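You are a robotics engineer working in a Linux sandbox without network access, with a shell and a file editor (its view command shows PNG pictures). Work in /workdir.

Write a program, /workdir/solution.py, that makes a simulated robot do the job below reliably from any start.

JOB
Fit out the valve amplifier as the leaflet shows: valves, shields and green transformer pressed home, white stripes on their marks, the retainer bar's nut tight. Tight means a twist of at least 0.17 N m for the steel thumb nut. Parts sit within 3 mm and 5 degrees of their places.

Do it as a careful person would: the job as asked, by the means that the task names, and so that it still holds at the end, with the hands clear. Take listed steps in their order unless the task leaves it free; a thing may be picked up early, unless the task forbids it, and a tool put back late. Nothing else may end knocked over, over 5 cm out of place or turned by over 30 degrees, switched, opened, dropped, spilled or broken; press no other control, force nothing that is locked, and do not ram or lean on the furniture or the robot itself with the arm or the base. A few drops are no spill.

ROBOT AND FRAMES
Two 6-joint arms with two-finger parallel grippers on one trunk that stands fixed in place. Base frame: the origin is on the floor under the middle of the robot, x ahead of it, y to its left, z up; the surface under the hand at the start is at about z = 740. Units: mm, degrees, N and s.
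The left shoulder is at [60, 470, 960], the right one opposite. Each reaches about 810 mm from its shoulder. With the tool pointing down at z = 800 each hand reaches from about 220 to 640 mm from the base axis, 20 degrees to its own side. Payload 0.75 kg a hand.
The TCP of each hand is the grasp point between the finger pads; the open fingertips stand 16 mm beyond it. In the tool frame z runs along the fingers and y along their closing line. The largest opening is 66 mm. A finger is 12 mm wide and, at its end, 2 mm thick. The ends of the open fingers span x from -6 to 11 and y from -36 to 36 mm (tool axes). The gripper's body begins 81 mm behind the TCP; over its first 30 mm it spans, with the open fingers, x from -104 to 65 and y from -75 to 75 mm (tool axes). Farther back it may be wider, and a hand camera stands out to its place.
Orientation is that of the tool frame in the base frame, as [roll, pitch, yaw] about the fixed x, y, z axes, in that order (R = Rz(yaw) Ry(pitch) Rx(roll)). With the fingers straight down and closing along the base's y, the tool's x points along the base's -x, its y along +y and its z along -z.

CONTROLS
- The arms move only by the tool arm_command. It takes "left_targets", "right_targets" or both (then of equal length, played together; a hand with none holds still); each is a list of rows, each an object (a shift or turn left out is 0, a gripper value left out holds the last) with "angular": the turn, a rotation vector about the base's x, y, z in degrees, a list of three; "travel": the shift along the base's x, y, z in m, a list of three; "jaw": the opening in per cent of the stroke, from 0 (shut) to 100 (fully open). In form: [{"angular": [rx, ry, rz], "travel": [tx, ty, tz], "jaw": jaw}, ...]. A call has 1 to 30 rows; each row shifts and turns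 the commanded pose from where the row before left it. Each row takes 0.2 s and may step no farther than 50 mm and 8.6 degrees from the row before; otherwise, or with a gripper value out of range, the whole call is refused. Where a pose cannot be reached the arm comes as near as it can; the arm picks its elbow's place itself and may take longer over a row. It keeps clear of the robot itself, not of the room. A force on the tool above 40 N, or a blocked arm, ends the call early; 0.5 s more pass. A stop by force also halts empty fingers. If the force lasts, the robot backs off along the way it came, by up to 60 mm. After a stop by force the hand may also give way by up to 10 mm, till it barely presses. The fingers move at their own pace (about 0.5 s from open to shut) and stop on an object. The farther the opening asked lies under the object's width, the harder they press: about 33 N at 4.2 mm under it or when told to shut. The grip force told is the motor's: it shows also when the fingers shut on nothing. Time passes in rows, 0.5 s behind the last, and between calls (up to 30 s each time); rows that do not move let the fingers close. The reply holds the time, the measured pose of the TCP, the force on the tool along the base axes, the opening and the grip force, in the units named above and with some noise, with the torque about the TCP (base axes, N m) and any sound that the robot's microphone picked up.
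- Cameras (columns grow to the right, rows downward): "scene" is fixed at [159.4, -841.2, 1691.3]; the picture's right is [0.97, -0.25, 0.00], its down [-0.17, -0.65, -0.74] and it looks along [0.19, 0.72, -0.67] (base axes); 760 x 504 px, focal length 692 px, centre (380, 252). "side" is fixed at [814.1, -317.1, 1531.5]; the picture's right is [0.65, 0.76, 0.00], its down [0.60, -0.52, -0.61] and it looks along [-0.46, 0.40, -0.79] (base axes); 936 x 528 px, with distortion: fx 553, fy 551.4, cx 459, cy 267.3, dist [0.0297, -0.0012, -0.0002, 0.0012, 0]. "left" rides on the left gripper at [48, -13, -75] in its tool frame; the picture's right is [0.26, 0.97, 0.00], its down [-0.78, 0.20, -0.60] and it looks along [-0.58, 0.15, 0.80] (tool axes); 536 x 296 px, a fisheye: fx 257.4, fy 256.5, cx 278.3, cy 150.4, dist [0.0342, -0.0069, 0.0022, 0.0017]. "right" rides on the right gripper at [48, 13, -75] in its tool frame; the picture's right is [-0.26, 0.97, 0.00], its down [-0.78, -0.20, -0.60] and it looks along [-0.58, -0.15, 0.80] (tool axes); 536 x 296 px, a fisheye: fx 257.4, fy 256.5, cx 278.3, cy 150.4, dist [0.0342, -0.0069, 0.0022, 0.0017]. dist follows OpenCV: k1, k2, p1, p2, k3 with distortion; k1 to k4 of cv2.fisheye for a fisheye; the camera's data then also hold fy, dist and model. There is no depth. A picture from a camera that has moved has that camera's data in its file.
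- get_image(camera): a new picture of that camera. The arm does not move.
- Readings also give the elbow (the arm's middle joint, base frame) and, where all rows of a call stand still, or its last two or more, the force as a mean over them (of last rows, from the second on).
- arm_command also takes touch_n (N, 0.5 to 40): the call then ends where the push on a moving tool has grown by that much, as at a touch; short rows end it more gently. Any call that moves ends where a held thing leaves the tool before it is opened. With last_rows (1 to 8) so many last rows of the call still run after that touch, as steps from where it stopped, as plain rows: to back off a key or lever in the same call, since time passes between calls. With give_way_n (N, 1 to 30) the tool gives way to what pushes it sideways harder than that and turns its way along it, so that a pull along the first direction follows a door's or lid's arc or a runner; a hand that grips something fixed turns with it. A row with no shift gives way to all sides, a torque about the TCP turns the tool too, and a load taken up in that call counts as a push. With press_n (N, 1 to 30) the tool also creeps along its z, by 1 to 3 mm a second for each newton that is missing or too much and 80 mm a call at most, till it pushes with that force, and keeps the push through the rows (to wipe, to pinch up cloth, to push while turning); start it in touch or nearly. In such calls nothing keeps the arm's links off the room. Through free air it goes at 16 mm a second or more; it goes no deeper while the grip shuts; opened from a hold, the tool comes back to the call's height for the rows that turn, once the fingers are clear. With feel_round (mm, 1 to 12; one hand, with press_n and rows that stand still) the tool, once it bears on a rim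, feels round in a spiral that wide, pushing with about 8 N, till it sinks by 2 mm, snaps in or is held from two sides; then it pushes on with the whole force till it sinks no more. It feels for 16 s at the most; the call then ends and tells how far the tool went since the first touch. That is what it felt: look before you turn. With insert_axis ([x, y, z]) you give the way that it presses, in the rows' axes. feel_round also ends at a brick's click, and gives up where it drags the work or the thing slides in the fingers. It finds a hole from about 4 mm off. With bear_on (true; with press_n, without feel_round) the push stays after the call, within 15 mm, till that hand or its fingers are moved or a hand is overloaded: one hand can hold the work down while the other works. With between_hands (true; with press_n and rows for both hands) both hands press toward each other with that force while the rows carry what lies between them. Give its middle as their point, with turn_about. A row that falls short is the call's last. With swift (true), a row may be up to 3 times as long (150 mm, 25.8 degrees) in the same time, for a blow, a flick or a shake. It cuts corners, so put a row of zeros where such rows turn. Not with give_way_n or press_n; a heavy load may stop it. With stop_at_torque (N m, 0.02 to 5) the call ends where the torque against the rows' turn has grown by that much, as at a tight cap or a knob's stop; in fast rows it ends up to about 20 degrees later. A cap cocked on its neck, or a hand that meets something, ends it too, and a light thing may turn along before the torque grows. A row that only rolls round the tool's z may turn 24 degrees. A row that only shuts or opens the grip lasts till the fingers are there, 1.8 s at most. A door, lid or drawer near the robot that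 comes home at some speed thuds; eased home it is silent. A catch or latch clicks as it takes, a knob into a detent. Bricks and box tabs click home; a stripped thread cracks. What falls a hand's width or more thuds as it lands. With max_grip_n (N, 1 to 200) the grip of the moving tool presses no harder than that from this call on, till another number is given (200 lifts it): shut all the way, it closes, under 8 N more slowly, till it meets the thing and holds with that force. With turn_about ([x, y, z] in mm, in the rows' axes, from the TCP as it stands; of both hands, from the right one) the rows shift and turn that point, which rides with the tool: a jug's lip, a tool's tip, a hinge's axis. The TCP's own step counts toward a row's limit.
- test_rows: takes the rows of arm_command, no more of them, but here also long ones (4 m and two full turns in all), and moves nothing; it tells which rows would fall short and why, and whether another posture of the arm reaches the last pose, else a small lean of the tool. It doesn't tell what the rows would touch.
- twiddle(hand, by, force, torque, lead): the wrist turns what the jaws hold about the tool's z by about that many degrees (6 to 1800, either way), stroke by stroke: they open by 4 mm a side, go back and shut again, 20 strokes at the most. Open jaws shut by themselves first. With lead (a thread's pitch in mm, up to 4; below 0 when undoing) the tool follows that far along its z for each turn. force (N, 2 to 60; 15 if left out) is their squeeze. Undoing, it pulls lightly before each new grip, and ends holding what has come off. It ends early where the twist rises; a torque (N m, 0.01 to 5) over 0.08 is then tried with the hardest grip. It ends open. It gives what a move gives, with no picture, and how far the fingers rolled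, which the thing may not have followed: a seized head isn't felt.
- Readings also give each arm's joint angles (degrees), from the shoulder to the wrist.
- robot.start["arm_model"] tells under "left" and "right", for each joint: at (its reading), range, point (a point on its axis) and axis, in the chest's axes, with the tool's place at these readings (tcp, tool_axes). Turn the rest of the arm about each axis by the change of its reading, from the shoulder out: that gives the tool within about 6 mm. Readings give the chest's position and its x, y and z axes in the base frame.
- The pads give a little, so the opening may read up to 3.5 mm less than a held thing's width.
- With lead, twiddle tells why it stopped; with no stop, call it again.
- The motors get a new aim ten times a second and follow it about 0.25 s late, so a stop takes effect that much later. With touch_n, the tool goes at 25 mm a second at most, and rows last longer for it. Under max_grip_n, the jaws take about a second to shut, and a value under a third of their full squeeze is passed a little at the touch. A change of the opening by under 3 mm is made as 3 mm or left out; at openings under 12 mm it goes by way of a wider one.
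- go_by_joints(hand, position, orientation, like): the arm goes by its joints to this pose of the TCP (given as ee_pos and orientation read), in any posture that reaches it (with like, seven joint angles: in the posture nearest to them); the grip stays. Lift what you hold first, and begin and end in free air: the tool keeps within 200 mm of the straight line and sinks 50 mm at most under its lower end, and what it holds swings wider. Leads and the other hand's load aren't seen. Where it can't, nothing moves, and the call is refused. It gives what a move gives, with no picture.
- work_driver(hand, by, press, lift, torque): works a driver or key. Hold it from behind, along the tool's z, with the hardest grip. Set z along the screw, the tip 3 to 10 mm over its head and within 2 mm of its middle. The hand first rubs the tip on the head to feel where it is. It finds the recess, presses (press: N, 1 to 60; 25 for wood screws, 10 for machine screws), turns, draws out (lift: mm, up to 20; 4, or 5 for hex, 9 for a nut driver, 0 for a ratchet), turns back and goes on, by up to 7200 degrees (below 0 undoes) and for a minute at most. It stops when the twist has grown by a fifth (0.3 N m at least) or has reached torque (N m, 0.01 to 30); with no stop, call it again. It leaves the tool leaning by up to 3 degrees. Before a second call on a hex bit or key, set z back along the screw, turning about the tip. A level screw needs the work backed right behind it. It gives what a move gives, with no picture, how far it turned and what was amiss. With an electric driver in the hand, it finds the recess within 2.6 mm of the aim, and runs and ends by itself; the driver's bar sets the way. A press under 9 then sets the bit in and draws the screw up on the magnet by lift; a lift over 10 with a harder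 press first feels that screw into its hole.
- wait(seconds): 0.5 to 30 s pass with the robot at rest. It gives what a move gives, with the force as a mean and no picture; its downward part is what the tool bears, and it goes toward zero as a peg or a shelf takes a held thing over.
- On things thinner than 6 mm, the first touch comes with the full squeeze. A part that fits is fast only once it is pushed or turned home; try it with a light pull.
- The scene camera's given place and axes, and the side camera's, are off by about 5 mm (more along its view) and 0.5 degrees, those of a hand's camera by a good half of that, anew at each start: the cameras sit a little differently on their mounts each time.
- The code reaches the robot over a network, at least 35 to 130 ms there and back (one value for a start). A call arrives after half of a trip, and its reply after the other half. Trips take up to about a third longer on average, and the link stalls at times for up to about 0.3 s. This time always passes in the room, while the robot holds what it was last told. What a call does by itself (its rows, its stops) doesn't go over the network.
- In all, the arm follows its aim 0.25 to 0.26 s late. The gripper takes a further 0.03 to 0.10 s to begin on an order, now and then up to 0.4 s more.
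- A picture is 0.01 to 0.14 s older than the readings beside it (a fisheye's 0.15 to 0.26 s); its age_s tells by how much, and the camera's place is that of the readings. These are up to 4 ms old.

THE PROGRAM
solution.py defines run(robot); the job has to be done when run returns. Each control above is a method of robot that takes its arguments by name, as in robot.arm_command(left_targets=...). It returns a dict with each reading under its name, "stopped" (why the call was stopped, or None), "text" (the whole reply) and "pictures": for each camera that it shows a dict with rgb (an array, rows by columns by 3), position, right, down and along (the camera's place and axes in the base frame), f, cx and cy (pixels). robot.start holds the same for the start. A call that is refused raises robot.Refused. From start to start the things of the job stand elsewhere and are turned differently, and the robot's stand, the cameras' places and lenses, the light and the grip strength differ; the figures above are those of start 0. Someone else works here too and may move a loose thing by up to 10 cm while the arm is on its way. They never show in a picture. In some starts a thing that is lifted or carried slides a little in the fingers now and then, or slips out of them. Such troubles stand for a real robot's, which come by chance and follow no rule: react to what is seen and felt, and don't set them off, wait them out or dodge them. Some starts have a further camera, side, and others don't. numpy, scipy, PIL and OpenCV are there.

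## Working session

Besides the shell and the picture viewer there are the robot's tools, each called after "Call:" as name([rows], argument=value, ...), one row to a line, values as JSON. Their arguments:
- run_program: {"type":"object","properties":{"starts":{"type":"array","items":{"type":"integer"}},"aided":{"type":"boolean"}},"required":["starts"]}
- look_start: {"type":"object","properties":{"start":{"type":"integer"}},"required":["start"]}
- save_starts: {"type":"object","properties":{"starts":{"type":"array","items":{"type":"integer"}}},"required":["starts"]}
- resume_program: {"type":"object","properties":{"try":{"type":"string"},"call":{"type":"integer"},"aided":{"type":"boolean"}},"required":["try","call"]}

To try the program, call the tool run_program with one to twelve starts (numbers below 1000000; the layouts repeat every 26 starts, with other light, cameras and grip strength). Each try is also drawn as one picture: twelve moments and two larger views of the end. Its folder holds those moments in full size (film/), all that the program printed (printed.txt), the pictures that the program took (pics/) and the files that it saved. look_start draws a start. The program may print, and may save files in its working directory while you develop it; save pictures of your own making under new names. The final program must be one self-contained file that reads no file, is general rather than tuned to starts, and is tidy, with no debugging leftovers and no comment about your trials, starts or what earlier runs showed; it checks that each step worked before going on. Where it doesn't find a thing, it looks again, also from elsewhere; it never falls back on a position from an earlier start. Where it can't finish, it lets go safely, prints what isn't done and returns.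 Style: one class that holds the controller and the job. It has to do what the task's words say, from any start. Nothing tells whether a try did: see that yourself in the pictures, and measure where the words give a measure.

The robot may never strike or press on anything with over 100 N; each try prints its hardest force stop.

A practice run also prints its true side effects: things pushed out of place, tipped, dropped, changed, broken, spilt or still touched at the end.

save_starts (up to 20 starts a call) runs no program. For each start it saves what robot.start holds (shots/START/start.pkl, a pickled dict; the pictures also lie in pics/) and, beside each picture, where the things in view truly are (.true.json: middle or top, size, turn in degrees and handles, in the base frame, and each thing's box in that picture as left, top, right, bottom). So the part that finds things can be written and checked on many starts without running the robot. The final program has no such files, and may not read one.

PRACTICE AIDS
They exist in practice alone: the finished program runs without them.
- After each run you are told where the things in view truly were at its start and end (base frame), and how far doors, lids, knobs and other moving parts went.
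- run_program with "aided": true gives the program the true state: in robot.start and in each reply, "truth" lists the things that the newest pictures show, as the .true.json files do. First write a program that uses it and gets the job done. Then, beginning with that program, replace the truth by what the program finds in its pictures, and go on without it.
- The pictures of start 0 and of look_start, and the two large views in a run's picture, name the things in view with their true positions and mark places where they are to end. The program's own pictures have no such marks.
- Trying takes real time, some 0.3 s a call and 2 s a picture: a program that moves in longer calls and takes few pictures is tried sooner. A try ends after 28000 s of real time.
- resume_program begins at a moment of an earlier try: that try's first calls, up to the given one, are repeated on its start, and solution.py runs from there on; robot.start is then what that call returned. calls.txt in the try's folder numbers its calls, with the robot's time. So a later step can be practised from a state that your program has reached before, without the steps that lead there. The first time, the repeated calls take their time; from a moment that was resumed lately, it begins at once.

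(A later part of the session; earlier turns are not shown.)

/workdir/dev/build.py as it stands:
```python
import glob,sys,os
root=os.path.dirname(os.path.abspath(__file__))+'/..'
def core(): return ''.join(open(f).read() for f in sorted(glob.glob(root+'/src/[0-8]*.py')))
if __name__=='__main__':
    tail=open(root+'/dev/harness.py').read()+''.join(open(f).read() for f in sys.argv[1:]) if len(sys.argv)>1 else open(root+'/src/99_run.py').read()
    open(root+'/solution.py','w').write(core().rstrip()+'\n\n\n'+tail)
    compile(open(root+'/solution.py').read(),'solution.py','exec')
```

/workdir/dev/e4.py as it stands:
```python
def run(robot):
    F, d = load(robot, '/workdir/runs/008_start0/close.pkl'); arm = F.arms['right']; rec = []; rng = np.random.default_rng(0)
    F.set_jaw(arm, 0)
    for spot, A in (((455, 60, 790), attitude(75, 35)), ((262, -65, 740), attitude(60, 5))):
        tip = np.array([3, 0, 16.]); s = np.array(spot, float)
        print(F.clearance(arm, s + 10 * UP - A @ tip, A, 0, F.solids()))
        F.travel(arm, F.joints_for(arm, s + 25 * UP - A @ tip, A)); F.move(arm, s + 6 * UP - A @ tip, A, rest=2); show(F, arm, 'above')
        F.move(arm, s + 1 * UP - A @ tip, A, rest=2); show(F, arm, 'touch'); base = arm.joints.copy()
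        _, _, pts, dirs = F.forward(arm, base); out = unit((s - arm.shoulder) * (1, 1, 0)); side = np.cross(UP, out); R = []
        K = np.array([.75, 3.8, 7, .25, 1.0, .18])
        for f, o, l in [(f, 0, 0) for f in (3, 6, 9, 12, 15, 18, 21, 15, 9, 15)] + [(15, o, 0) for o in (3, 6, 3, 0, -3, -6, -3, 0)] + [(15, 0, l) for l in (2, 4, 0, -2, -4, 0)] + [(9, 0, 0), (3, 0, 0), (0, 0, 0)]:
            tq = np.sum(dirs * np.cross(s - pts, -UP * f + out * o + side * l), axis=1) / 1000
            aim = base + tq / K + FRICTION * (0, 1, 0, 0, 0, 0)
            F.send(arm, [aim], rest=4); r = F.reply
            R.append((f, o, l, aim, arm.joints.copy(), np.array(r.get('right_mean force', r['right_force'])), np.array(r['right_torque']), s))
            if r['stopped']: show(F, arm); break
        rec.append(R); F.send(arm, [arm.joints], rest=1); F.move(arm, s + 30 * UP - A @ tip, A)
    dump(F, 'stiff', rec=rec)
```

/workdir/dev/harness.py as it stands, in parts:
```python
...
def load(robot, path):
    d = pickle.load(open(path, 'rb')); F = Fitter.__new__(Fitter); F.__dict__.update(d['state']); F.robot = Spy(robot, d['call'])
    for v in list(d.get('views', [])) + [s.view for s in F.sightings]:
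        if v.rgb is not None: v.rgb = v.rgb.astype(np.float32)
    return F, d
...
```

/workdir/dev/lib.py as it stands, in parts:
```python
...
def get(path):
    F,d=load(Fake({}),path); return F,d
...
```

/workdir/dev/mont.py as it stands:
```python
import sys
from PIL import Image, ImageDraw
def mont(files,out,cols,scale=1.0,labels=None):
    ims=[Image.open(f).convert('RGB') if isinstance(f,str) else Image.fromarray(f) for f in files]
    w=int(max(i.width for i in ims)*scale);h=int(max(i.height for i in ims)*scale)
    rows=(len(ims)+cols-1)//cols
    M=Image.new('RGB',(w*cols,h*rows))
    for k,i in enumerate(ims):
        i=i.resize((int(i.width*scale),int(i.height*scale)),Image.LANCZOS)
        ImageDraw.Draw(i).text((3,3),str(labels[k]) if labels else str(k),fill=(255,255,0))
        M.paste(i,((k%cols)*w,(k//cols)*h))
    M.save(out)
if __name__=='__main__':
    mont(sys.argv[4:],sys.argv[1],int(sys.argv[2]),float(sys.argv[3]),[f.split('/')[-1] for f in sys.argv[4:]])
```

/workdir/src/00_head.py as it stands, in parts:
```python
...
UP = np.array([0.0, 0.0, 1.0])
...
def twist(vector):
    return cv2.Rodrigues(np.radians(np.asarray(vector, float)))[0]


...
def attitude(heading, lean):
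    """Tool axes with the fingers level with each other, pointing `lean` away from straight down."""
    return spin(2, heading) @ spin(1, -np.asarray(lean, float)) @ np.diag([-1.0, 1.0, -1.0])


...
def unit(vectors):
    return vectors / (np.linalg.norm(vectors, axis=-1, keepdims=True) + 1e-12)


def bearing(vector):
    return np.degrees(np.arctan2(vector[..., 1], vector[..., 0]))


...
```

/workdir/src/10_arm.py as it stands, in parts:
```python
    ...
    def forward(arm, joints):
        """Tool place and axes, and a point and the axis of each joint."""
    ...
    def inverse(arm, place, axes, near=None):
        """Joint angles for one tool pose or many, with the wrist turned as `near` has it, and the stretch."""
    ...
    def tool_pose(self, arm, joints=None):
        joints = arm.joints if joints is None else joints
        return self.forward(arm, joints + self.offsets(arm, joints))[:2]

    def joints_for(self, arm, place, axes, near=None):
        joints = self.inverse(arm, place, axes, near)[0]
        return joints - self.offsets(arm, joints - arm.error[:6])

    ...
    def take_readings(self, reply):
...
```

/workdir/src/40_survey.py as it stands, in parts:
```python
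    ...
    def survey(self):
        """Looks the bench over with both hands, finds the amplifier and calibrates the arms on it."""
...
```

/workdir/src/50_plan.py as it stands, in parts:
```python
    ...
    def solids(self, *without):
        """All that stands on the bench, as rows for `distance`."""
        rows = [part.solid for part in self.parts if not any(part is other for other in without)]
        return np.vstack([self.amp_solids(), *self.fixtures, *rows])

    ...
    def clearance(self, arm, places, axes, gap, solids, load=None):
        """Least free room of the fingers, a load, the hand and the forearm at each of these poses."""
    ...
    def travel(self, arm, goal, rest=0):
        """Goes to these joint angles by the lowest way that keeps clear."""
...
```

```bash
cd /workdir; cat > /tmp/t.py <<'E'
import sys; sys.path.insert(0,'/workdir/dev')
from lib import *
F,d=get(sorted(glob.glob('runs/*/stiff.pkl'))[-1]); arm=F.arms['right']
for R in d['rec']:
    q0=R[0][4]; print(q0)
    for f,o,l,aim,q,Fr,T,s in R:
        out = unit((s - arm.shoulder) * (1, 1, 0)); side = np.cross(UP, out); B=np.array([out,side,UP]); p,A=F.tool_pose(arm,q)
        print(f'{f:2d}{o:3d}{l:3d}','lead',aim-q,'dq',(q-q0)[[1,2,4]],'tip',(B@(p+A@[3,0,16]-s)).round(1),'F',(B@Fr).round(1),'T',B@T)
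E
python3 /tmp/t.py
```

```text
Traceback (most recent call last):
  File "/tmp/t.py", line 3, in <module>
    F,d=get(sorted(glob.glob('runs/*/stiff.pkl'))[-1]); arm=F.arms['right']
            ~~~~~~~~~~~~~~~~~~~~~~~~~~~~~~~~~~~~~^^^^
IndexError: list index out of range
```

```bash
cd /workdir; python3 - <<'E'
s=open('dev/e4.py').read()
s=s.replace("arm = F.arms['right']; rec","arm = F.arms['left']; rec").replace("((455, 60, 790), attitude(75, 35)), ((262, -65, 740), attitude(60, 5))","((615, 150, 740), attitude(-20, 22)), ((270, 290, 740), attitude(-80, 3))").replace("right_","left_")
s=s.replace("print(F.clearance(arm, s + 10 * UP - A @ tip, A, 0, F.solids()))","assert F.clearance(arm, s + 6 * UP - A @ tip, A, 0, F.solids()) > 5")
open('dev/e4.py','w').write(s)
E
python3 dev/build.py dev/e4.py; cat > /tmp/t2.py <<'E'
import sys; sys.path.insert(0,'/workdir/dev')
from lib import *
F,d=get('runs/008_start0/close.pkl'); arm=F.arms['left']
for spot,A in ((615, 150, 740), attitude(-20, 22)), ((270, 290, 740), attitude(-80, 3)):
    p=np.array(spot)+6*UP-A@[3,0,16]; print(F.clearance(arm,p,A,0,F.solids()),F.inverse(arm,p,A))
E
python3 /tmp/t2.py
```

```text
-7.553170204162598 (array([31.34, 58.75, 54.2 , -5.92, 45.6 , 14.68]), np.float64(563.992946314209))
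8.6336669921875 (array([ 39.48,  15.9 , 138.35,   4.88,  23.54, -44.96]), np.float64(270.2236939825152))
```

```bash
cd /workdir; cat > /tmp/t2.py <<'E'
import sys; sys.path.insert(0,'/workdir/dev')
from lib import *
F,d=get('runs/008_start0/close.pkl'); arm=F.arms['left']
for spot,A in [((x, y, 740), attitude(h, 25)) for x in (600,615) for y in (90,120) for h in (-40,-60,-80)]+[((275, 10, 740), attitude(h, 10)) for h in (-40,-90,-110)]:
    p=np.array(spot)+6*UP-A@[3,0,16]; print(spot,bearing(A[:,1])-90,F.clearance(arm,p,A,0,F.solids()),F.inverse(arm,p,A))
E
python3 /tmp/t2.py
```

```text
(600, 90, 740) -39.99999999999999 -26.608060836791992 (array([34.38, 61.42, 49.64,  3.41, 44.1 , -7.54]), np.float64(572.3564711872145))
(600, 90, 740) -59.999999999999986 -14.680374145507812 (array([ 31.46,  64.16,  44.04,  15.17,  50.52, -36.02]), np.float64(581.3891322378472))
(600, 90, 740) -80.0 -19.78590679168701 (array([ 29.16,  73.08,  25.91,  21.  ,  66.09, -56.9 ]), np.float64(601.0276171292337))
(600, 120, 740) -39.99999999999999 -16.5843505859375 (array([ 31.83,  57.25,  58.17,   5.37,  39.92, -11.54]), np.float64(555.9745513180092))
(600, 120, 740) -59.999999999999986 -28.81951904296875 (array([ 28.87,  59.79,  52.98,  17.44,  46.82, -40.82]), np.float64(566.3173842609505))
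(600, 120, 740) -80.0 -17.32484531402588 (array([ 26.61,  66.13,  40.04,  22.97,  60.37, -62.5 ]), np.float64(586.9986901718877))
(615, 90, 740) -39.99999999999999 -11.631678104400635 (array([33.55, 65.32, 41.68,  3.65, 48.2 , -8.28]), np.float64(584.7918869734561))
(615, 90, 740) -59.999999999999986 -14.922815322875977 (array([ 30.7 ,  69.16,  33.88,  14.5 ,  55.71, -35.24]), np.float64(594.2304466843261))
(615, 90, 740) -80.0 -6.113863930106163 (array([ 28.48,  79.95,  11.97,  20.24,  72.95, -54.92]), np.float64(614.1643213187906))
(615, 120, 740) -39.99999999999999 -10.819935321807861 (array([ 31.03,  60.43,  51.66,   5.51,  43.31, -12.16]), np.float64(568.7682504090365))
(615, 120, 740) -59.999999999999986 -16.5843505859375 (array([ 28.15,  63.55,  45.29,  16.73,  50.77, -40.14]), np.float64(579.4927785559901))
(615, 120, 740) -80.0 -5.188019692897797 (array([ 25.96,  72.66,  26.76,  21.84,  66.85, -60.27]), np.float64(600.4424029767033))
(275, 10, 740) -39.99999999999999 2.8054356575012207 (array([66.7 , 41.09, 87.57, -6.62, 42.58, 31.24]), np.float64(476.6590428750759))
(275, 10, 740) -90.0 7.78448486328125 (array([ 63.19,  41.1 ,  87.56,   6.65,  42.59, -31.36]), np.float64(476.68672324886955))
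(275, 10, 740) -110.0 7.78448486328125 (array([ 62.05,  42.21,  85.3 ,  10.29,  46.22, -54.67]), np.float64(483.97222079610214))
```

```bash
cd /workdir; cat > /tmp/t2.py <<'E'
import sys; sys.path.insert(0,'/workdir/dev')
from lib import *
F,d=get('runs/008_start0/close.pkl'); F.back=665
for arm in F.arms.values():
  for x in range(560,650,20):
    for y in range(-300,240,30):
      for h in (-40,-20,0,20,40):
        s=np.array([x,y,740.]); A=attitude(bearing(s-arm.shoulder)+h,25); p=s+6*UP-A@[3,0,16]; st=F.inverse(arm,p,A)[1]
        if 535<st<580 and F.clearance(arm,p,A,0,F.solids())>6: print(arm.side,x,y,round(bearing(s-arm.shoulder)+h),st.round())
E
python3 /tmp/t2.py | head -30
```

```text
left 620 180 -67 566.0
left 620 210 -65 553.0
left 620 210 -45 535.0
left 620 210 -5 535.0
left 640 150 -29 574.0
left 640 180 -47 566.0
left 640 180 -27 560.0
left 640 180 -7 566.0
left 640 210 -44 553.0
left 640 210 -24 547.0
left 640 210 -4 553.0
left 640 210 16 571.0
right 620 -240 62 541.0
right 620 -210 45 535.0
right 620 -210 65 553.0
right 640 -300 -24 540.0
right 640 -240 42 542.0
right 640 -210 44 553.0
```

```bash
cd /workdir; sed -i 's/((615, 150, 740), attitude(-20, 22)), ((270, 290, 740), attitude(-80, 3))/((620, 180, 740), attitude(-67, 25)), ((275, 10, 740), attitude(-95, 10))/' dev/e4.py; python3 dev/build.py dev/e4.py
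```

```text
(no output)
```

Call:
resume_program(try="008_start0", call=91)

```text
start 0: the program crashed; ended at 164 s after 3 calls; force stops 1, the hardest at 43 N; side effects: df block14 is still touched; picture: runs/013_start0/film.png
truly, at the start (base frame, mm): valve amplifier middle [461.0, 57.0, 822.0], turned -93.0 degrees; retainer bar middle [317.0, -125.0, 756.0], turned -80.0 degrees; large valve middle [610.0, -66.0, 787.0], turned -35.0 degrees; large valve middle [622.0, -154.0, 787.0], turned 85.0 degrees; small valve middle [604.0, -13.0, 768.0], turned -164.0 degrees; small valve middle [271.0, -24.0, 768.0], turned -52.0 degrees; small valve middle [561.0, -206.0, 768.0], turned 65.0 degrees; green transformer middle [393.0, -161.0, 781.0], turned -65.0 degrees; valve shield middle [309.0, 85.0, 773.0], turned 87.0 degrees; valve shield middle [326.0, 140.0, 773.0], turned -177.0 degrees; valve shield middle [342.0, 202.0, 773.0], turned 31.0 degrees; steel thumb nut middle [263.0, 230.0, 747.0], turned -92.0 degrees; orange block middle [410.0, 263.0, 765.0], turned -94.0 degrees; short cream block middle [330.0, 263.0, 752.0], turned -90.0 degrees; wooden rest middle [317.0, -125.0, 746.0], turned 10.0 degrees; teal block middle [410.0, 337.0, 777.0], turned -98.0 degrees
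truly, at the end (base frame, mm): valve amplifier middle [461.0, 57.0, 822.0], turned -93.0 degrees; retainer bar middle [317.0, -125.0, 756.0], turned -80.0 degrees; large valve middle [610.0, -66.0, 787.0], turned -35.0 degrees; large valve middle [622.0, -154.0, 787.0], turned 85.0 degrees; small valve middle [604.0, -13.0, 768.0], turned -164.0 degrees; small valve middle [271.0, -24.0, 768.0], turned -52.0 degrees; small valve middle [561.0, -206.0, 768.0], turned 65.0 degrees; green transformer middle [393.0, -161.0, 781.0], turned -65.0 degrees; valve shield middle [309.0, 85.0, 773.0], turned 87.0 degrees; valve shield middle [326.0, 140.0, 773.0], turned -177.0 degrees; valve shield middle [342.0, 202.0, 773.0], turned 31.0 degrees; steel thumb nut middle [304.0, 170.0, 747.0], turned -92.0 degrees; tall brown block middle [588.0, 251.0, 791.0], turned -90.0 degrees; tall brown block middle [570.0, 337.0, 790.0], turned -90.0 degrees; orange block middle [490.0, 263.0, 765.0], turned -88.0 degrees; amplifier leaflet middle [767.0, 37.0, 873.0], turned -86.0 degrees
Traceback (most recent call last):
  File "solution.py", line 796, in run
    F.travel(arm, F.joints_for(arm, s + 25 * UP - A @ tip, A)); F.move(arm, s + 6 * UP - A @ tip, A, rest=2); show(F, arm, 'above')
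                                                                ~~~~~~^^^^^^^^^^^^^^^^^^^^^^^^^^^^^^^^^^^^^^
  File "solution.py", line 228, in move
    self.follow(arm, self.straight(arm, place, axes, step), **options)
    ~~~~~~~~~~~^^^^^^^^^^^^^^^^^^^^^^^^^^^^^^^^^^^^^^^^^^^^^^^^^^^^^^^
  File "solution.py", line 203, in follow
    raise Trouble(f"the {arm.side} arm was stopped: {stopped}")
<run_path>.Trouble: the left arm was stopped: stopped in row 3 (left hand): the force on the tool passed its limit at 43 N (the readings are from after the stop); the commanded pose is now the measured one
```

```bash
cd /workdir; sed -i "s/arms\['right'\]/arms['left']/" /tmp/t.py; python3 /tmp/t.py
```

```text
Traceback (most recent call last):
  File "/tmp/t.py", line 3, in <module>
    F,d=get(sorted(glob.glob('runs/*/stiff.pkl'))[-1]); arm=F.arms['left']
            ~~~~~~~~~~~~~~~~~~~~~~~~~~~~~~~~~~~~~^^^^
IndexError: list index out of range
```

```bash
cd /workdir; sed -i "s/((620, 180, 740), attitude(-67, 25)), ((275, 10, 740), attitude(-95, 10))/((620, -240, 740), attitude(62, 25)), ((270, -260, 740), attitude(60, 10))/; s/left/right/g" dev/e4.py; python3 dev/build.py dev/e4.py; sed -i "s/arms\['left'\]/arms['right']/" /tmp/t.py
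```

```text
(no output)
```

Call:
resume_program(try="008_start0", call=91)

```text
start 0: the program ran to its end; ended at 260 s after 65 calls; force stops 0; side effects: none; picture: runs/014_start0/film.png
truly, at the start (base frame, mm): valve amplifier middle [461.0, 57.0, 822.0], turned -93.0 degrees; retainer bar middle [317.0, -125.0, 756.0], turned -80.0 degrees; large valve middle [610.0, -66.0, 787.0], turned -35.0 degrees; large valve middle [622.0, -154.0, 787.0], turned 85.0 degrees; small valve middle [604.0, -13.0, 768.0], turned -164.0 degrees; small valve middle [271.0, -24.0, 768.0], turned -52.0 degrees; small valve middle [561.0, -206.0, 768.0], turned 65.0 degrees; green transformer middle [393.0, -161.0, 781.0], turned -65.0 degrees; valve shield middle [309.0, 85.0, 773.0], turned 87.0 degrees; valve shield middle [326.0, 140.0, 773.0], turned -177.0 degrees; valve shield middle [342.0, 202.0, 773.0], turned 31.0 degrees; steel thumb nut middle [263.0, 230.0, 747.0], turned -92.0 degrees; orange block middle [410.0, 263.0, 765.0], turned -94.0 degrees; short cream block middle [330.0, 263.0, 752.0], turned -90.0 degrees; wooden rest middle [317.0, -125.0, 746.0], turned 10.0 degrees; teal block middle [410.0, 337.0, 777.0], turned -98.0 degrees
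truly, at the end (base frame, mm): valve amplifier middle [461.0, 57.0, 822.0], turned -93.0 degrees; retainer bar middle [317.0, -125.0, 756.0], turned -80.0 degrees; large valve middle [610.0, -66.0, 787.0], turned -35.0 degrees; large valve middle [622.0, -154.0, 787.0], turned 85.0 degrees; small valve middle [604.0, -13.0, 768.0], turned -164.0 degrees; small valve middle [271.0, -24.0, 768.0], turned -52.0 degrees; small valve middle [561.0, -206.0, 768.0], turned 65.0 degrees; green transformer middle [393.0, -161.0, 781.0], turned -65.0 degrees; valve shield middle [309.0, 85.0, 773.0], turned 87.0 degrees; valve shield middle [326.0, 140.0, 773.0], turned -177.0 degrees; valve shield middle [342.0, 202.0, 773.0], turned 31.0 degrees; steel thumb nut middle [304.0, 170.0, 747.0], turned -92.0 degrees; wooden rest middle [317.0, -125.0, 746.0], turned 10.0 degrees; mixer faceplate middle [465.0, -325.0, 751.0], turned -88.0 degrees; valve rack middle [468.0, -131.0, 751.0], turned -90.0 degrees; teal block middle [410.0, 337.0, 777.0], turned -98.0 degrees
above      #94 t164.1 pad [ 617.66 -241.65  754.99] lean 25.0 roll 0.0 head 61.9 F [-16.2  -6.2   3.9] gap 0.0 24.9  
touch      #95 t165.3 pad [ 617.41 -242.72  750.82] lean 24.9 roll 0.1 head 62.1 F [-16.7  -3.7   5.3] gap 0.0 24.8  
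above      #126 t214.8 pad [ 269.48 -264.29  756.24] lean 9.6 roll -0.3 head 59.5 F [1.5 3.3 5.9] gap 0.0 24.9  
touch      #127 t216.0 pad [ 270.28 -260.85  749.94] lean 10.1 roll 0.1 head 59.9 F [-4.5 -4.1  6.3] gap 0.0 24.9  
dump stiff call 156 t 260.0
```

```bash
cd /workdir; python3 /tmp/t.py
```

```text
[ 16.15  54.45  64.58  26.44  43.9  -61.06]
 3  0  0 lead [-0.1   1.47  0.19 -0.27  0.17 -0.01] dq [0. 0. 0.] tip [-0.1  1.1  1.6] F [-12.5   2.6   7.6] T [ 0.02 -0.27 -0.17]
 6  0  0 lead [-0.18  1.9   0.45 -0.6   0.23  0.04] dq [ 0.05 -0.12  0.06] tip [0.  1.2 1.4] F [-8.5  2.2 10.6] T [ 0.06 -0.23 -0.19]
 9  0  0 lead [-0.23  2.38  0.59 -1.08  0.42  0.15] dq [ 0.05 -0.12 -0.02] tip [0.1 1.  1.3] F [ 9.2  0.4 13.1] T [0.21 0.27 0.03]
12  0  0 lead [-0.27  2.92  0.57 -1.7   0.78  0.13] dq [-0.02  0.04 -0.25] tip [0.2 1.  1.2] F [ 9.4  0.9 15.5] T [ 0.33  0.27 -0.01]
15  0  0 lead [-0.4   3.5   0.59 -1.79  1.07  0.18] dq [-0.13  0.15 -0.43] tip [0.  0.7 1.3] F [12.2  2.  17.6] T [ 0.31  0.18 -0.03]
18  0  0 lead [-0.59  4.05  0.68 -1.73  1.34  0.23] dq [-0.2   0.2  -0.58] tip [-0.1  0.7  1.2] F [ 5.8  3.8 18.5] T [ 0.12 -0.55 -0.27]
21  0  0 lead [-0.72  4.51  0.89 -1.9   1.43  0.23] dq [-0.19  0.13 -0.55] tip [-0.1  0.7  1.1] F [13.8  3.4 20.6] T [ 0.3  -0.05 -0.09]
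15  0  0 lead [-0.6   3.58  0.54 -1.07  1.19  0.56] dq [-0.21  0.2  -0.55] tip [-0.1  0.9  1.3] F [ 3.6  4.  15.7] T [-0.12 -0.26 -0.02]
 9  0  0 lead [-0.38  2.58  0.32 -0.47  0.72  0.5 ] dq [-0.16  0.15 -0.32] tip [-0.2  0.7  1.6] F [-5.2  3.5 12. ] T [-0.2  -0.37 -0.01]
15  0  0 lead [-0.38  3.49  0.64 -1.85  0.96  0.42] dq [-0.12  0.11 -0.31] tip [-0.1  0.7  1.4] F [-3.4  4.8 16. ] T [ 0.11 -0.44 -0.29]
15  3  0 lead [-0.39  3.3   0.5  -1.28  0.38  0.37] dq [-0.1   0.1  -0.32] tip [-0.   0.8  1.3] F [-4.5  3.4 17.6] T [ 0.18 -0.01 -0.05]
15  6  0 lead [-0.37  3.08  0.46 -0.72 -0.31  0.25] dq [-0.05 -0.01 -0.22] tip [0.  0.8 1.3] F [-6.1  2.3 19.2] T [0.   0.29 0.17]
15  3  0 lead [-0.37  3.28  0.55 -1.27  0.34  0.19] dq [-0.08  0.05 -0.28] tip [0.  0.7 1.3] F [-4.7  2.9 18.5] T [ 0.08 -0.25 -0.14]
15  0  0 lead [-0.45  3.52  0.59 -1.61  1.08  0.09] dq [-0.15  0.15 -0.44] tip [-0.   0.7  1.3] F [-0.6  3.5 17.8] T [ 0.1  -0.36 -0.26]
15 -3  0 lead [-0.45  3.65  0.85 -2.09  1.49  0.4 ] dq [-0.1   0.04 -0.26] tip [-0.2  0.7  1.3] F [ 9.3  3.5 15.9] T [ 0.17 -0.27 -0.2 ]
15 -6  0 lead [-0.63  3.82  1.14 -1.84  1.92  0.39] dq [-0.11 -0.1  -0.1 ] tip [-0.4  0.7  1.3] F [17.5  3.1 15.4] T [ 0.27 -0.26 -0.05]
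15 -3  0 lead [-0.63  3.68  0.96 -1.27  1.35  0.35] dq [-0.14 -0.06 -0.11] tip [-0.5  0.7  1.4] F [14.2  3.1 15.5] T [-0.   -0.01  0.21]
15  0  0 lead [-0.58  3.49  0.81 -0.88  0.75  0.4 ] dq [-0.12 -0.07 -0.1 ] tip [-0.5  0.6  1.4] F [-5.3  5.4 16.4] T [-0.16 -0.4  -0.1 ]
15  0  2 lead [1.03 3.5  0.83 0.13 0.92 0.07] dq [-0.12 -0.08 -0.1 ] tip [-0.4  1.   1.5] F [-2.4 -3.8 17.5] T [-0.14 -0.21 -0.01]
15  0  4 lead [2.61 3.46 0.91 1.24 1.07 0.27] dq [-0.06 -0.14 -0.07] tip [-0.3  1.5  1.3] F [  0.9 -11.7  17.1] T [-0.29 -0.27 -0.02]
15  0  0 lead [-0.53  3.53  0.58 -1.29  1.11  0.42] dq [-0.16  0.16 -0.46] tip [-0.2  0.8  1.1] F [19.4  0.7 14.8] T [0.01 0.17 0.24]
15  0 -2 lead [-2.12  3.52  0.52 -2.41  1.    0.24] dq [-0.16  0.21 -0.53] tip [-0.2  0.4  0.9] F [18.8  8.8 14.6] T [0.39 0.13 0.06]
15  0 -4 lead [-3.69  3.62  0.34 -3.42  0.87  0.34] dq [-0.28  0.38 -0.59] tip [-0.7 -0.3  1.1] F [ 2.9 17.1 16.1] T [ 0.33 -0.49 -0.29]
15  0  0 lead [-0.55  3.61  0.54 -0.85  0.96 -0.  ] dq [-0.24  0.2  -0.32] tip [-0.9  0.1  1.3] F [-1.8  4.2 15.7] T [ 0.09 -0.43 -0.18]
 9  0  0 lead [-0.38  2.66  0.21 -0.19  0.7   0.23] dq [-0.24  0.26 -0.29] tip [-0.9  0.2  1.5] F [-4.5  2.7 12.4] T [-0.2  -0.33 -0.01]
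 3  0  0 lead [-0.07  1.66 -0.17 -0.12  0.41  0.23] dq [-0.19  0.36 -0.24] tip [-0.8  0.3  1.6] F [-1.8  0.7  6.9] T [-0.1   0.01  0.03]
 0  0  0 lead [ 0.    1.13 -0.18  0.18  0.09  0.07] dq [-0.14  0.23 -0.03] tip [-0.6  0.6  2. ] F [-12.1   1.8   4.1] T [-0.12 -0.05  0.  ]
[ 42.53  16.86 139.33  14.71  12.18 -29.42]
 3  0  0 lead [-0.01  1.06  0.01 -0.18  0.21  0.19] dq [0. 0. 0.] tip [ 0.6 -0.2 -0.9] F [0.2 0.5 4.4] T [-0.04 -0.01  0.08]
 6  0  0 lead [-0.01  1.25  0.03 -0.21  0.28  0.25] dq [0.05 0.04 0.01] tip [ 0.  -0.3 -1.3] F [2.1 0.6 4.9] T [0.   0.04 0.07]
 9  0  0 lead [-0.21  1.44  0.08  0.99  0.46 -1.28] dq [ 0.09  0.06 -0.09] tip [-0.2 -0.4 -1.6] F [2.3 0.2 6.4] T [ 0.07  0.04 -0.09]
12  0  0 lead [-0.09  1.64  0.17  0.3   0.48 -0.48] dq [ 0.12  0.04 -0.03] tip [-0.2 -0.4 -1.7] F [-0.3  1.6  8.5] T [-0.12 -0.18  0.05]
15  0  0 lead [-0.19  1.88  0.22  0.83  0.63 -1.28] dq [ 0.12  0.05 -0.1 ] tip [-0.2 -0.5 -1.7] F [ 1.8  1.4 10.7] T [ 0.09  0.01 -0.1 ]
18  0  0 lead [ 0.1   2.09  0.27 -1.06  0.67  1.27] dq [ 0.15  0.07 -0.06] tip [-0.2 -0.4 -1.8] F [ 0.6  1.4 13.6] T [-0.07 -0.11  0.06]
21  0  0 lead [ 0.06  2.31  0.4  -0.7   0.63  0.71] dq [0.16 0.   0.06] tip [-0.2 -0.4 -1.8] F [-0.2  0.9 13.2] T [-0.04 -0.28 -0.16]
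15  0  0 lead [-0.02  1.8   0.42  0.09  0.19 -0.  ] dq [ 0.2  -0.15  0.34] tip [-0.2 -0.4 -1.7] F [-0.8  0.4 13.2] T [ 0.08  0.05 -0.08]
 9  0  0 lead [ 0.02  1.36  0.25 -0.04  0.13 -0.16] dq [ 0.17 -0.11  0.24] tip [-0.1 -0.4 -1.7] F [ 1.8 -2.3 12.9] T [ 0.09  0.53 -0.03]
15  0  0 lead [-0.05  1.82  0.34  0.08  0.37 -0.3 ] dq [ 0.18 -0.07  0.16] tip [-0.2 -0.4 -1.8] F [-0.9 -0.1 12.8] T [ 0.01 -0.18 -0.15]
15  3  0 lead [-0.04  1.66  0.14  0.27 -0.28 -0.28] dq [ 0.16 -0.08  0.19] tip [-0.1 -0.4 -1.7] F [-2.6 -1.3 17.5] T [0.01 0.49 0.08]
15  6  0 lead [-0.07  1.48 -0.05  0.83 -0.87 -1.05] dq [ 0.17 -0.1   0.16] tip [ 0.  -0.6 -1.7] F [-11.3  -1.1  20.3] T [ 0.04  0.48 -0.05]
15  3  0 lead [ 0.08  1.69  0.02 -0.64 -0.05  0.53] dq [ 0.14  0.04 -0.04] tip [-0.1 -0.4 -1.7] F [-5.2 -0.4 19.3] T [-0.08  0.22  0.02]
15  0  0 lead [-0.05  1.86  0.26 -0.11  0.5  -0.22] dq [0.14 0.01 0.03] tip [-0.2 -0.3 -1.7] F [ 1.7 -1.1 10.7] T [-0.04 -0.16 -0.16]
15 -3  0 lead [-0.1   2.03  0.45 -0.03  1.19 -0.34] dq [ 0.15  0.03 -0.04] tip [-0.2 -0.3 -1.8] F [ 7.2 -0.7 12.9] T [0.06 0.28 0.07]
15 -6  0 lead [-0.05  2.16  0.86 -0.16  1.06  0.12] dq [ 0.18 -0.17  0.71] tip [-1.3 -0.  -1.8] F [7.  0.3 9.3] T [-0.14 -0.49 -0.02]
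15 -3  0 lead [-0.08  1.99  0.64  0.19  0.47 -0.25] dq [ 0.18 -0.17  0.69] tip [-1.3 -0.  -1.8] F [3.9 0.  9.2] T [-0.04 -0.33 -0.07]
15  0  0 lead [ 0.07  1.82  0.41 -0.49 -0.12  0.85] dq [ 0.18 -0.14  0.65] tip [-1.2 -0.1 -1.8] F [-0.3 -1.  17.5] T [0.02 0.32 0.07]
15  0  2 lead [ 0.59  1.84  0.45  1.43  0.01 -0.85] dq [ 0.16 -0.17  0.64] tip [-1.2  0.  -1.7] F [ 1.4 -6.9 15.5] T [-0.02  0.39  0.04]
15  0  4 lead [ 1.45  1.87  0.41  1.31  0.2  -0.14] dq [ 0.14 -0.13  0.58] tip [-1.1  0.2 -1.6] F [  2.4 -13.9  20.5] T [-0.29  0.6   0.34]
15  0  0 lead [ 0.14  1.86  0.33 -0.96 -0.02  1.08] dq [ 0.14 -0.06  0.55] tip [-1.3 -0.  -1.7] F [ 2.3 -1.4 16.7] T [0.04 0.49 0.09]
15  0 -2 lead [-0.63  1.86  0.21 -1.49  0.07  1.1 ] dq [0.13 0.05 0.33] tip [-1.4 -0.3 -1.8] F [ 4.2  6.2 13.6] T [ 0.21  0.41 -0.02]
15  0 -4 lead [-1.41  1.85  0.29 -0.86 -0.23 -0.33] dq [ 0.14 -0.04  0.51] tip [-1.6 -1.2 -1.8] F [-3.3 12.7 10.8] T [ 0.16 -0.27 -0.28]
15  0  0 lead [ 0.15  1.87  0.34 -0.08 -0.05 -0.05] dq [ 0.13 -0.08  0.58] tip [-1.4 -0.9 -1.7] F [ 1.8 -1.4 15.7] T [-0.06  0.35  0.07]
 9  0  0 lead [ 0.19  1.41  0.16 -0.26 -0.09  0.32] dq [ 0.12 -0.02  0.45] tip [-1.3 -0.9 -1.7] F [ 0.1 -2.4 14.5] T [-0.04  0.45  0.12]
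 3  0  0 lead [ 0.08  0.96  0.06  0.63 -0.33 -0.5 ] dq [ 0.1  -0.06  0.54] tip [-1.4 -1.  -1.6] F [-1.1 -1.9  8.8] T [ 0.05  0.36 -0.03]
 0  0  0 lead [ 0.2   0.75 -0.05 -0.04 -0.36  0.36] dq [ 0.07 -0.01  0.49] tip [-1.4 -1.  -1.5] F [-0.7 -2.2  9.1] T [-0.01  0.54  0.15]
```

```bash
cd /workdir; cat > /tmp/t.py <<'E'
import sys; sys.path.insert(0,'/workdir/dev')
from lib import *
F,d=get(sorted(glob.glob('runs/*/stiff.pkl'))[-1]); arm=F.arms['right']
for R in d['rec']:
    X=[];Y=[]
    for f,o,l,aim,q,Fr,T,s in R:
        p,A,pts,dirs=F.forward(arm,q); w=pts[4]; lead=aim-q
        B=np.linalg.inv(dirs[3:]); # M = B@[m4,m5,0]
        for j in range(3):
            tq=dirs[j]@np.cross(w-pts[j],-Fr)/1000; c=dirs[j]@B
            x=np.zeros(8); x[j]=lead[j]; x[3]=-c[0]*lead[3]; x[4]=-c[1]*lead[4]; x[5+j]=1
            X.append(x); Y.append(tq+(c[0]*(T@dirs[3])+c[1]*(T@dirs[4]))*float(sys.argv[1]))
    X=np.array(X);Y=np.array(Y); k=np.linalg.lstsq(X,Y,rcond=None)[0]; print(k,(X@k-Y).reshape(-1,3).std(0),Y.reshape(-1,3).std(0))
E
python3 /tmp/t.py 1; python3 /tmp/t.py 0;python3 /tmp/t.py -1
```

```text
[ 2.21  2.4   5.21 -0.9   0.61 -0.17  0.41  1.18] [0.36 0.93 1.31] [2.45 2.13 2.02]
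[2.3  1.49 3.82 0.02 1.19 0.13 1.23 1.04] [0.31 1.11 1.08] [1.04 1.38 1.09]
[ 2.23  2.37  5.08 -0.98  0.44 -0.16  0.49  1.25] [0.3  0.86 1.13] [2.48 2.14 1.95]
[ 2.45  1.67  4.03 -0.03  0.83  0.11  0.71  0.77] [0.25 0.86 0.81] [1.11 1.13 0.93]
[ 2.25  2.35  4.95 -1.07  0.26 -0.15  0.57  1.31] [0.26 0.86 0.99] [2.52 2.17 1.92]
[ 2.6   1.85  4.25 -0.09  0.46  0.1   0.19  0.5 ] [0.22 0.69 0.62] [1.18 0.99 0.93]
```

```bash
cd /workdir; cat > dev/e4.py <<'E'
def run(robot):
    F, d = load(robot, '/workdir/runs/008_start0/close.pkl'); arm = F.arms['right']
    A = attitude(55, 25); s = np.array([413, 31, 900.])
    F.travel(arm, F.joints_for(arm, s, A))
    def pr(tag):
        r = F.reply; print(tag, np.delete(r['right_joint angles'], 2), r['right_ee_pos'], r['right_orientation'], arm.joints, np.array(r['right_force']))
    pr('arr')
    for i in range(3): F.take_readings(F.robot.wait(seconds=.5)); pr('wait')
    for i in range(4): F.take_readings(F.robot.arm_command(right_targets=[{}])); pr('still')
    for i in range(6): F.take_readings(F.robot.arm_command(right_targets=[{'travel': [0, 0, -.001]}])); pr('z-1')
    for i in range(4): F.take_readings(F.robot.arm_command(right_targets=[{'travel': [0, 0, -.001]}, {}, {}])); pr('z-1 r')
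    for i in range(3): F.take_readings(F.robot.arm_command(right_targets=[{}])); pr('still')
    print(F.reply['text'])
E
python3 dev/build.py dev/e4.py
```

```text
(no output)
```

Call:
resume_program(try="008_start0", call=91)

```text
start 0: the program ran to its end; ended at 179 s after 21 calls; force stops 0; side effects: none; picture: runs/015_start0/film.png
truly, at the start (base frame, mm): valve amplifier middle [461.0, 57.0, 822.0], turned -93.0 degrees; retainer bar middle [317.0, -125.0, 756.0], turned -80.0 degrees; large valve middle [610.0, -66.0, 787.0], turned -35.0 degrees; large valve middle [622.0, -154.0, 787.0], turned 85.0 degrees; small valve middle [604.0, -13.0, 768.0], turned -164.0 degrees; small valve middle [271.0, -24.0, 768.0], turned -52.0 degrees; small valve middle [561.0, -206.0, 768.0], turned 65.0 degrees; green transformer middle [393.0, -161.0, 781.0], turned -65.0 degrees; valve shield middle [309.0, 85.0, 773.0], turned 87.0 degrees; valve shield middle [326.0, 140.0, 773.0], turned -177.0 degrees; valve shield middle [342.0, 202.0, 773.0], turned 31.0 degrees; steel thumb nut middle [263.0, 230.0, 747.0], turned -92.0 degrees; orange block middle [410.0, 263.0, 765.0], turned -94.0 degrees; short cream block middle [330.0, 263.0, 752.0], turned -90.0 degrees; wooden rest middle [317.0, -125.0, 746.0], turned 10.0 degrees; teal block middle [410.0, 337.0, 777.0], turned -98.0 degrees
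truly, at the end (base frame, mm): valve amplifier middle [461.0, 57.0, 822.0], turned -93.0 degrees; retainer bar middle [317.0, -125.0, 756.0], turned -80.0 degrees; large valve middle [610.0, -66.0, 787.0], turned -35.0 degrees; large valve middle [622.0, -154.0, 787.0], turned 85.0 degrees; small valve middle [604.0, -13.0, 768.0], turned -164.0 degrees; small valve middle [271.0, -24.0, 768.0], turned -52.0 degrees; small valve middle [561.0, -206.0, 768.0], turned 65.0 degrees; green transformer middle [393.0, -161.0, 781.0], turned -65.0 degrees; valve shield middle [309.0, 85.0, 773.0], turned 87.0 degrees; valve shield middle [326.0, 140.0, 773.0], turned -177.0 degrees; valve shield middle [342.0, 202.0, 773.0], turned 31.0 degrees; steel thumb nut middle [304.0, 170.0, 747.0], turned -92.0 degrees; valve rack middle [468.0, -131.0, 751.0], turned -90.0 degrees; wooden rest middle [317.0, -125.0, 746.0], turned 10.0 degrees; orange block middle [410.0, 263.0, 765.0], turned -94.0 degrees; orange block middle [490.0, 263.0, 765.0], turned -88.0 degrees
[54.62 40.21 65.2   2.28 48.88 -0.49] [-7.4 -9.8  0.6]
z-1 [54.6 40.5 65.   2.3 48.9 -0.5] [411.6, 35.1, 889.4] [177.8, 25.6, -126.5] [54.6  40.32 65.21  2.29 48.87 -0.52] [ -7.  -11.1   1.1]
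z-1 [54.6 40.5 65.   2.3 48.8 -0.5] [411.7, 35.3, 889.5] [177.8, 25.7, -126.5] [54.6  40.3  65.25  2.29 48.74 -0.52] [ -7.2 -10.2   2.4]
z-1 [54.6 40.5 65.   2.3 48.5 -0.6] [412.6, 36.2, 889.7] [177.8, 26.0, -126.5] [54.58 40.39 65.14  2.31 48.46 -0.56] [-0.1 -0.1  3.5]
z-1 [54.6 40.5 65.   2.3 48.5 -0.6] [412.6, 36.1, 889.4] [177.8, 26.0, -126.5] [54.57 40.39 65.2   2.31 48.4  -0.57] [-0.3  0.3  3.6]
z-1 [54.6 40.6 65.   2.3 48.4 -0.6] [412.4, 36.3, 889.2] [177.8, 26.0, -126.4] [54.59 40.41 65.19  2.36 48.39 -0.68] [-1.1 -0.8  3.8]
z-1 r [54.6 40.7 65.1  2.3 48.2 -0.7] [412.8, 36.3, 888.0] [177.8, 26.1, -126.4] [54.55 40.48 65.34  2.39 48.08 -0.74] [-0.1  0.2  3.9]
z-1 r [54.6 40.8 65.1  2.3 48.1 -0.7] [412.9, 36.4, 886.7] [177.8, 26.0, -126.4] [54.55 40.65 65.25  2.4  48.09 -0.75] [-2.2 -2.3  3.9]
z-1 r [54.6 40.9 65.1  2.3 47.9 -0.7] [413.4, 36.9, 885.8] [177.8, 26.2, -126.4] [54.54 40.74 65.32  2.41 47.73 -0.78] [-0.1  0.4  4.1]
z-1 r [54.6 40.9 65.1  2.3 47.9 -0.7] [413.4, 36.7, 885.4] [177.8, 26.1, -126.4] [54.53 40.79 65.28  2.42 47.83 -0.79] [-0.5  0.6  4.2]
still [54.6 40.9 65.2  2.3 47.9 -0.7] [413.4, 36.6, 885.2] [177.8, 26.1, -126.5] [54.54 40.79 65.33  2.36 47.78 -0.65] [-1.   0.1  3.7]
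still [54.6 40.9 65.2  2.3 47.8 -0.7] [413.4, 36.5, 884.9] [177.8, 26.1, -126.5] [54.53 40.79 65.39  2.36 47.72 -0.66] [-0.7 -0.7  3.9]
still [54.5 41.  65.2  2.3 47.8 -0.7] [413.3, 36.5, 884.7] [177.8, 26.0, -126.4] [54.52 40.85 65.28  2.42 47.86 -0.8 ] [-2.7 -3.2  3.5]
t: 179.1
left_ee_pos: [375.1, 433.5, 1092.0]
left_orientation: [175.6, 12.4, 175.1]
left_force: [0.6, -0.3, 0.7]
left_mean force: [0.95, -0.37, 0.2]
left_torque: [0.01, 0.0, 0.02]
left_gripper_width: 66.0
left_gripper_force: 0.1
left_joint angles: [10.1, -15.7, 0.0, 101.5, -5.5, 82.3, 5.8]
left_elbow: [37.0, 473.9, 1265.0]
right_ee_pos: [413.3, 36.5, 884.7]
right_orientation: [177.8, 26.0, -126.4]
right_force: [-2.7, -3.2, 3.5]
right_mean force: [-2.02, -2.32, 3.18]
right_torque: [-0.26, 0.1, 0.01]
right_gripper_width: 66.0
right_gripper_force: 0.1
right_joint angles: [54.5, 41.0, 0.0, 65.2, 2.3, 47.8, -0.7]
right_elbow: [199.9, -273.1, 1147.1]
right joints allow a turn about the tool's z of: [170.0, -170.0]
chest position: [0.1, -0.0, 960.0]
chest axes: [[1.0, 0.0, 0.0], [0.0, 1.0, 0.0], [0.0, 0.0, 1.0]]
```

```bash
cd /workdir; cat $(ls -d runs/* | tail -1)/printed.txt | head -21
```

```text
arr [54.5 40.2 65.3  2.3 49.1 -0.5] [411.2, 33.4, 890.5] [177.8, 25.4, -126.6] [54.54 40.01 65.49  2.26 49.09 -0.45] [ -9.5 -13.1   0.1]
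wait [54.6 40.2 65.2  2.3 49.  -0.5] [411.4, 34.3, 890.6] [177.8, 25.6, -126.6] [54.58 40.07 65.42  2.24 48.9  -0.41] [ -6.7 -10.8   1.5]
wait [54.6 40.3 65.2  2.3 49.  -0.5] [411.4, 34.5, 890.7] [177.8, 25.6, -126.6] [54.59 40.1  65.35  2.23 48.94 -0.39] [-7.6 -9.9  1.6]
wait [54.6 40.3 65.1  2.3 49.  -0.5] [411.5, 34.7, 890.7] [177.8, 25.6, -126.6] [54.6  40.15 65.26  2.23 48.98 -0.38] [-6.2 -9.4  2.5]
still [54.6 40.3 65.1  2.3 49.  -0.5] [411.5, 34.8, 890.7] [177.8, 25.7, -126.6] [54.6  40.11 65.36  2.23 48.81 -0.38] [-5.1 -8.1  1.4]
still [54.6 40.3 65.1  2.3 49.  -0.5] [411.4, 35.1, 890.7] [177.8, 25.7, -126.6] [54.63 40.15 65.29  2.21 48.85 -0.34] [-5.5 -7.8  2.6]
still [54.6 40.3 65.1  2.3 48.9 -0.5] [411.4, 35.1, 890.7] [177.8, 25.7, -126.6] [54.63 40.15 65.29  2.21 48.85 -0.34] [-4.6 -8.3  1.8]
still [54.6 40.3 65.1  2.3 48.9 -0.5] [411.4, 35.2, 890.7] [177.8, 25.7, -126.5] [54.62 40.17 65.25  2.27 48.87 -0.48] [-5.2 -7.1  1.9]
z-1 [54.6 40.3 65.1  2.3 48.9 -0.5] [411.5, 35.3, 890.6] [177.8, 25.7, -126.5] [54.62 40.21 65.2   2.28 48.88 -0.49] [-7.4 -9.8  0.6]
z-1 [54.6 40.5 65.   2.3 48.9 -0.5] [411.6, 35.1, 889.4] [177.8, 25.6, -126.5] [54.6  40.32 65.21  2.29 48.87 -0.52] [ -7.  -11.1   1.1]
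z-1 [54.6 40.5 65.   2.3 48.8 -0.5] [411.7, 35.3, 889.5] [177.8, 25.7, -126.5] [54.6  40.3  65.25  2.29 48.74 -0.52] [ -7.2 -10.2   2.4]
z-1 [54.6 40.5 65.   2.3 48.5 -0.6] [412.6, 36.2, 889.7] [177.8, 26.0, -126.5] [54.58 40.39 65.14  2.31 48.46 -0.56] [-0.1 -0.1  3.5]
z-1 [54.6 40.5 65.   2.3 48.5 -0.6] [412.6, 36.1, 889.4] [177.8, 26.0, -126.5] [54.57 40.39 65.2   2.31 48.4  -0.57] [-0.3  0.3  3.6]
z-1 [54.6 40.6 65.   2.3 48.4 -0.6] [412.4, 36.3, 889.2] [177.8, 26.0, -126.4] [54.59 40.41 65.19  2.36 48.39 -0.68] [-1.1 -0.8  3.8]
z-1 r [54.6 40.7 65.1  2.3 48.2 -0.7] [412.8, 36.3, 888.0] [177.8, 26.1, -126.4] [54.55 40.48 65.34  2.39 48.08 -0.74] [-0.1  0.2  3.9]
z-1 r [54.6 40.8 65.1  2.3 48.1 -0.7] [412.9, 36.4, 886.7] [177.8, 26.0, -126.4] [54.55 40.65 65.25  2.4  48.09 -0.75] [-2.2 -2.3  3.9]
z-1 r [54.6 40.9 65.1  2.3 47.9 -0.7] [413.4, 36.9, 885.8] [177.8, 26.2, -126.4] [54.54 40.74 65.32  2.41 47.73 -0.78] [-0.1  0.4  4.1]
z-1 r [54.6 40.9 65.1  2.3 47.9 -0.7] [413.4, 36.7, 885.4] [177.8, 26.1, -126.4] [54.53 40.79 65.28  2.42 47.83 -0.79] [-0.5  0.6  4.2]
still [54.6 40.9 65.2  2.3 47.9 -0.7] [413.4, 36.6, 885.2] [177.8, 26.1, -126.5] [54.54 40.79 65.33  2.36 47.78 -0.65] [-1.   0.1  3.7]
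still [54.6 40.9 65.2  2.3 47.8 -0.7] [413.4, 36.5, 884.9] [177.8, 26.1, -126.5] [54.53 40.79 65.39  2.36 47.72 -0.66] [-0.7 -0.7  3.9]
still [54.5 41.  65.2  2.3 47.8 -0.7] [413.3, 36.5, 884.7] [177.8, 26.0, -126.4] [54.52 40.85 65.28  2.42 47.86 -0.8 ] [-2.7 -3.2  3.5]
```

```bash
cd /workdir; cat > dev/sag.py <<'E'
from lib import *
from scipy.optimize import least_squares
def pose(o,s): return np.array(o[s+'_ee_pos']),Rotation.from_euler('xyz',o[s+'_orientation'],degrees=True).as_matrix()
def q(o,s): return np.delete(np.array(o[s+'_joint angles']),2)
T=[]
for st in (0,1,4,6):
    F,d=get(f'runs/007_start{st}/survey.pkl'); S=pickle.load(open(f'shots/{st}/start.pkl','rb'))
    for s,arm in F.arms.items():
        dp=np.zeros(3); dR=np.eye(3); q0=F.inverse(arm,*pose(S,s),q(S,s))[0]; last=q0; D=[]
        for n,name,kw,o in d['log']:
            if name!='arm_command' or s+'_targets' not in kw: continue
            for r in kw[s+'_targets']: dp=dp+np.array(r.get('travel',[0,0,0]))*1000; dR=twist(r.get('angular',[0,0,0]))@dR
            qq=F.inverse(arm,*pose(o,s),q(o,s))[0]; D.append((dp,dR,qq,qq-last,len(kw[s+'_targets']))); last=qq
        T.append((arm,q0,D))
def lev(arm,q):
    p,A,pts,dirs=F.forward(arm,q); c=[pts[2],pts[3],p-A[:,2]*80]
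    return np.array([[-np.cross(dirs[j],x-pts[j])[2]/1000 if k>=(0,0,1,2,2,2)[j] else 0 for k,x in enumerate(c)] for j in range(6)])
def res(x,out=None):
    R=[]
    for i,(arm,q0,D) in enumerate(T):
        p0,A0=F.forward(arm,q0+x[14+6*i:20+6*i])[:2]
        for dp,dR,qq,dq,n in D:
            lead=F.inverse(arm,p0+dp,dR@A0,qq)[0]-qq; L=lev(arm,qq)
            sag=np.array([0,x[6]*L[1,2]+x[7]*L[1,0],x[8]*L[2,2],x[9]*L[3,2],x[10]*L[4,2],0])
            r=(lead+sag-np.sign(dq)*x[:6])*(np.abs(dq)>x[:6]*0+[1,2.5,1.5,1,1,1]); R.append(r)
    R=np.array(R)
    if out: print(R[:12]); return R
    return np.r_[R.ravel(),x[14:]*.05,x[11:14]]
o=least_squares(res,np.zeros(14+6*len(T)),loss='soft_l1',f_scale=.1); print(o.x[:11]); print(o.x[14:].reshape(-1,6)); R=res(o.x,1); print(R.std(0))
E
python3 dev/sag.py
```

```text
[0.16 1.11 0.41 0.17 0.16 0.2  2.06 1.78 0.57 3.   2.58]
[[-0.01 -0.92 -0.1  -0.05 -0.04 -0.14]
 [-0.02 -0.49 -0.35  0.02  0.13 -0.06]
 [-0.1  -0.87 -0.2   0.08 -0.01 -0.07]
 [-0.03 -1.25  0.13  0.01 -0.25 -0.03]
 [-0.01 -1.1   0.07  0.07 -0.13 -0.01]
 [-0.04 -0.85 -0.14  0.07  0.   -0.  ]
 [ 0.03 -0.66 -0.28  0.13 -0.01 -0.14]
 [-0.09 -1.23  0.13  0.14 -0.39 -0.22]]
[[ 0.03  0.17 -0.07 -0.13  0.08  0.06]
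 [ 0.01 -0.26  0.03  0.03  0.01  0.22]
 [ 0.01 -0.17  0.09  0.16 -0.1  -0.16]
 [ 0.11  0.33 -0.72 -0.06  0.38 -0.02]
 [ 0.1  -0.    0.1  -0.11 -0.05  0.19]
 [-0.1  -0.    0.    0.15 -0.12 -0.16]
 [-0.   -0.   -0.03 -0.32 -0.38  0.01]
 [-0.07 -0.01  0.41  0.18 -0.57 -0.12]
 [-0.07 -0.   -0.   -0.04  0.13  0.03]
 [ 0.01  0.   -0.01  0.02 -0.26 -0.41]
 [ 0.08  0.34 -0.27 -0.24  0.3   0.28]
 [-0.06  0.69 -0.28 -0.   -0.11  0.08]]
[0.13 0.25 0.37 0.14 0.26 0.2 ]
```

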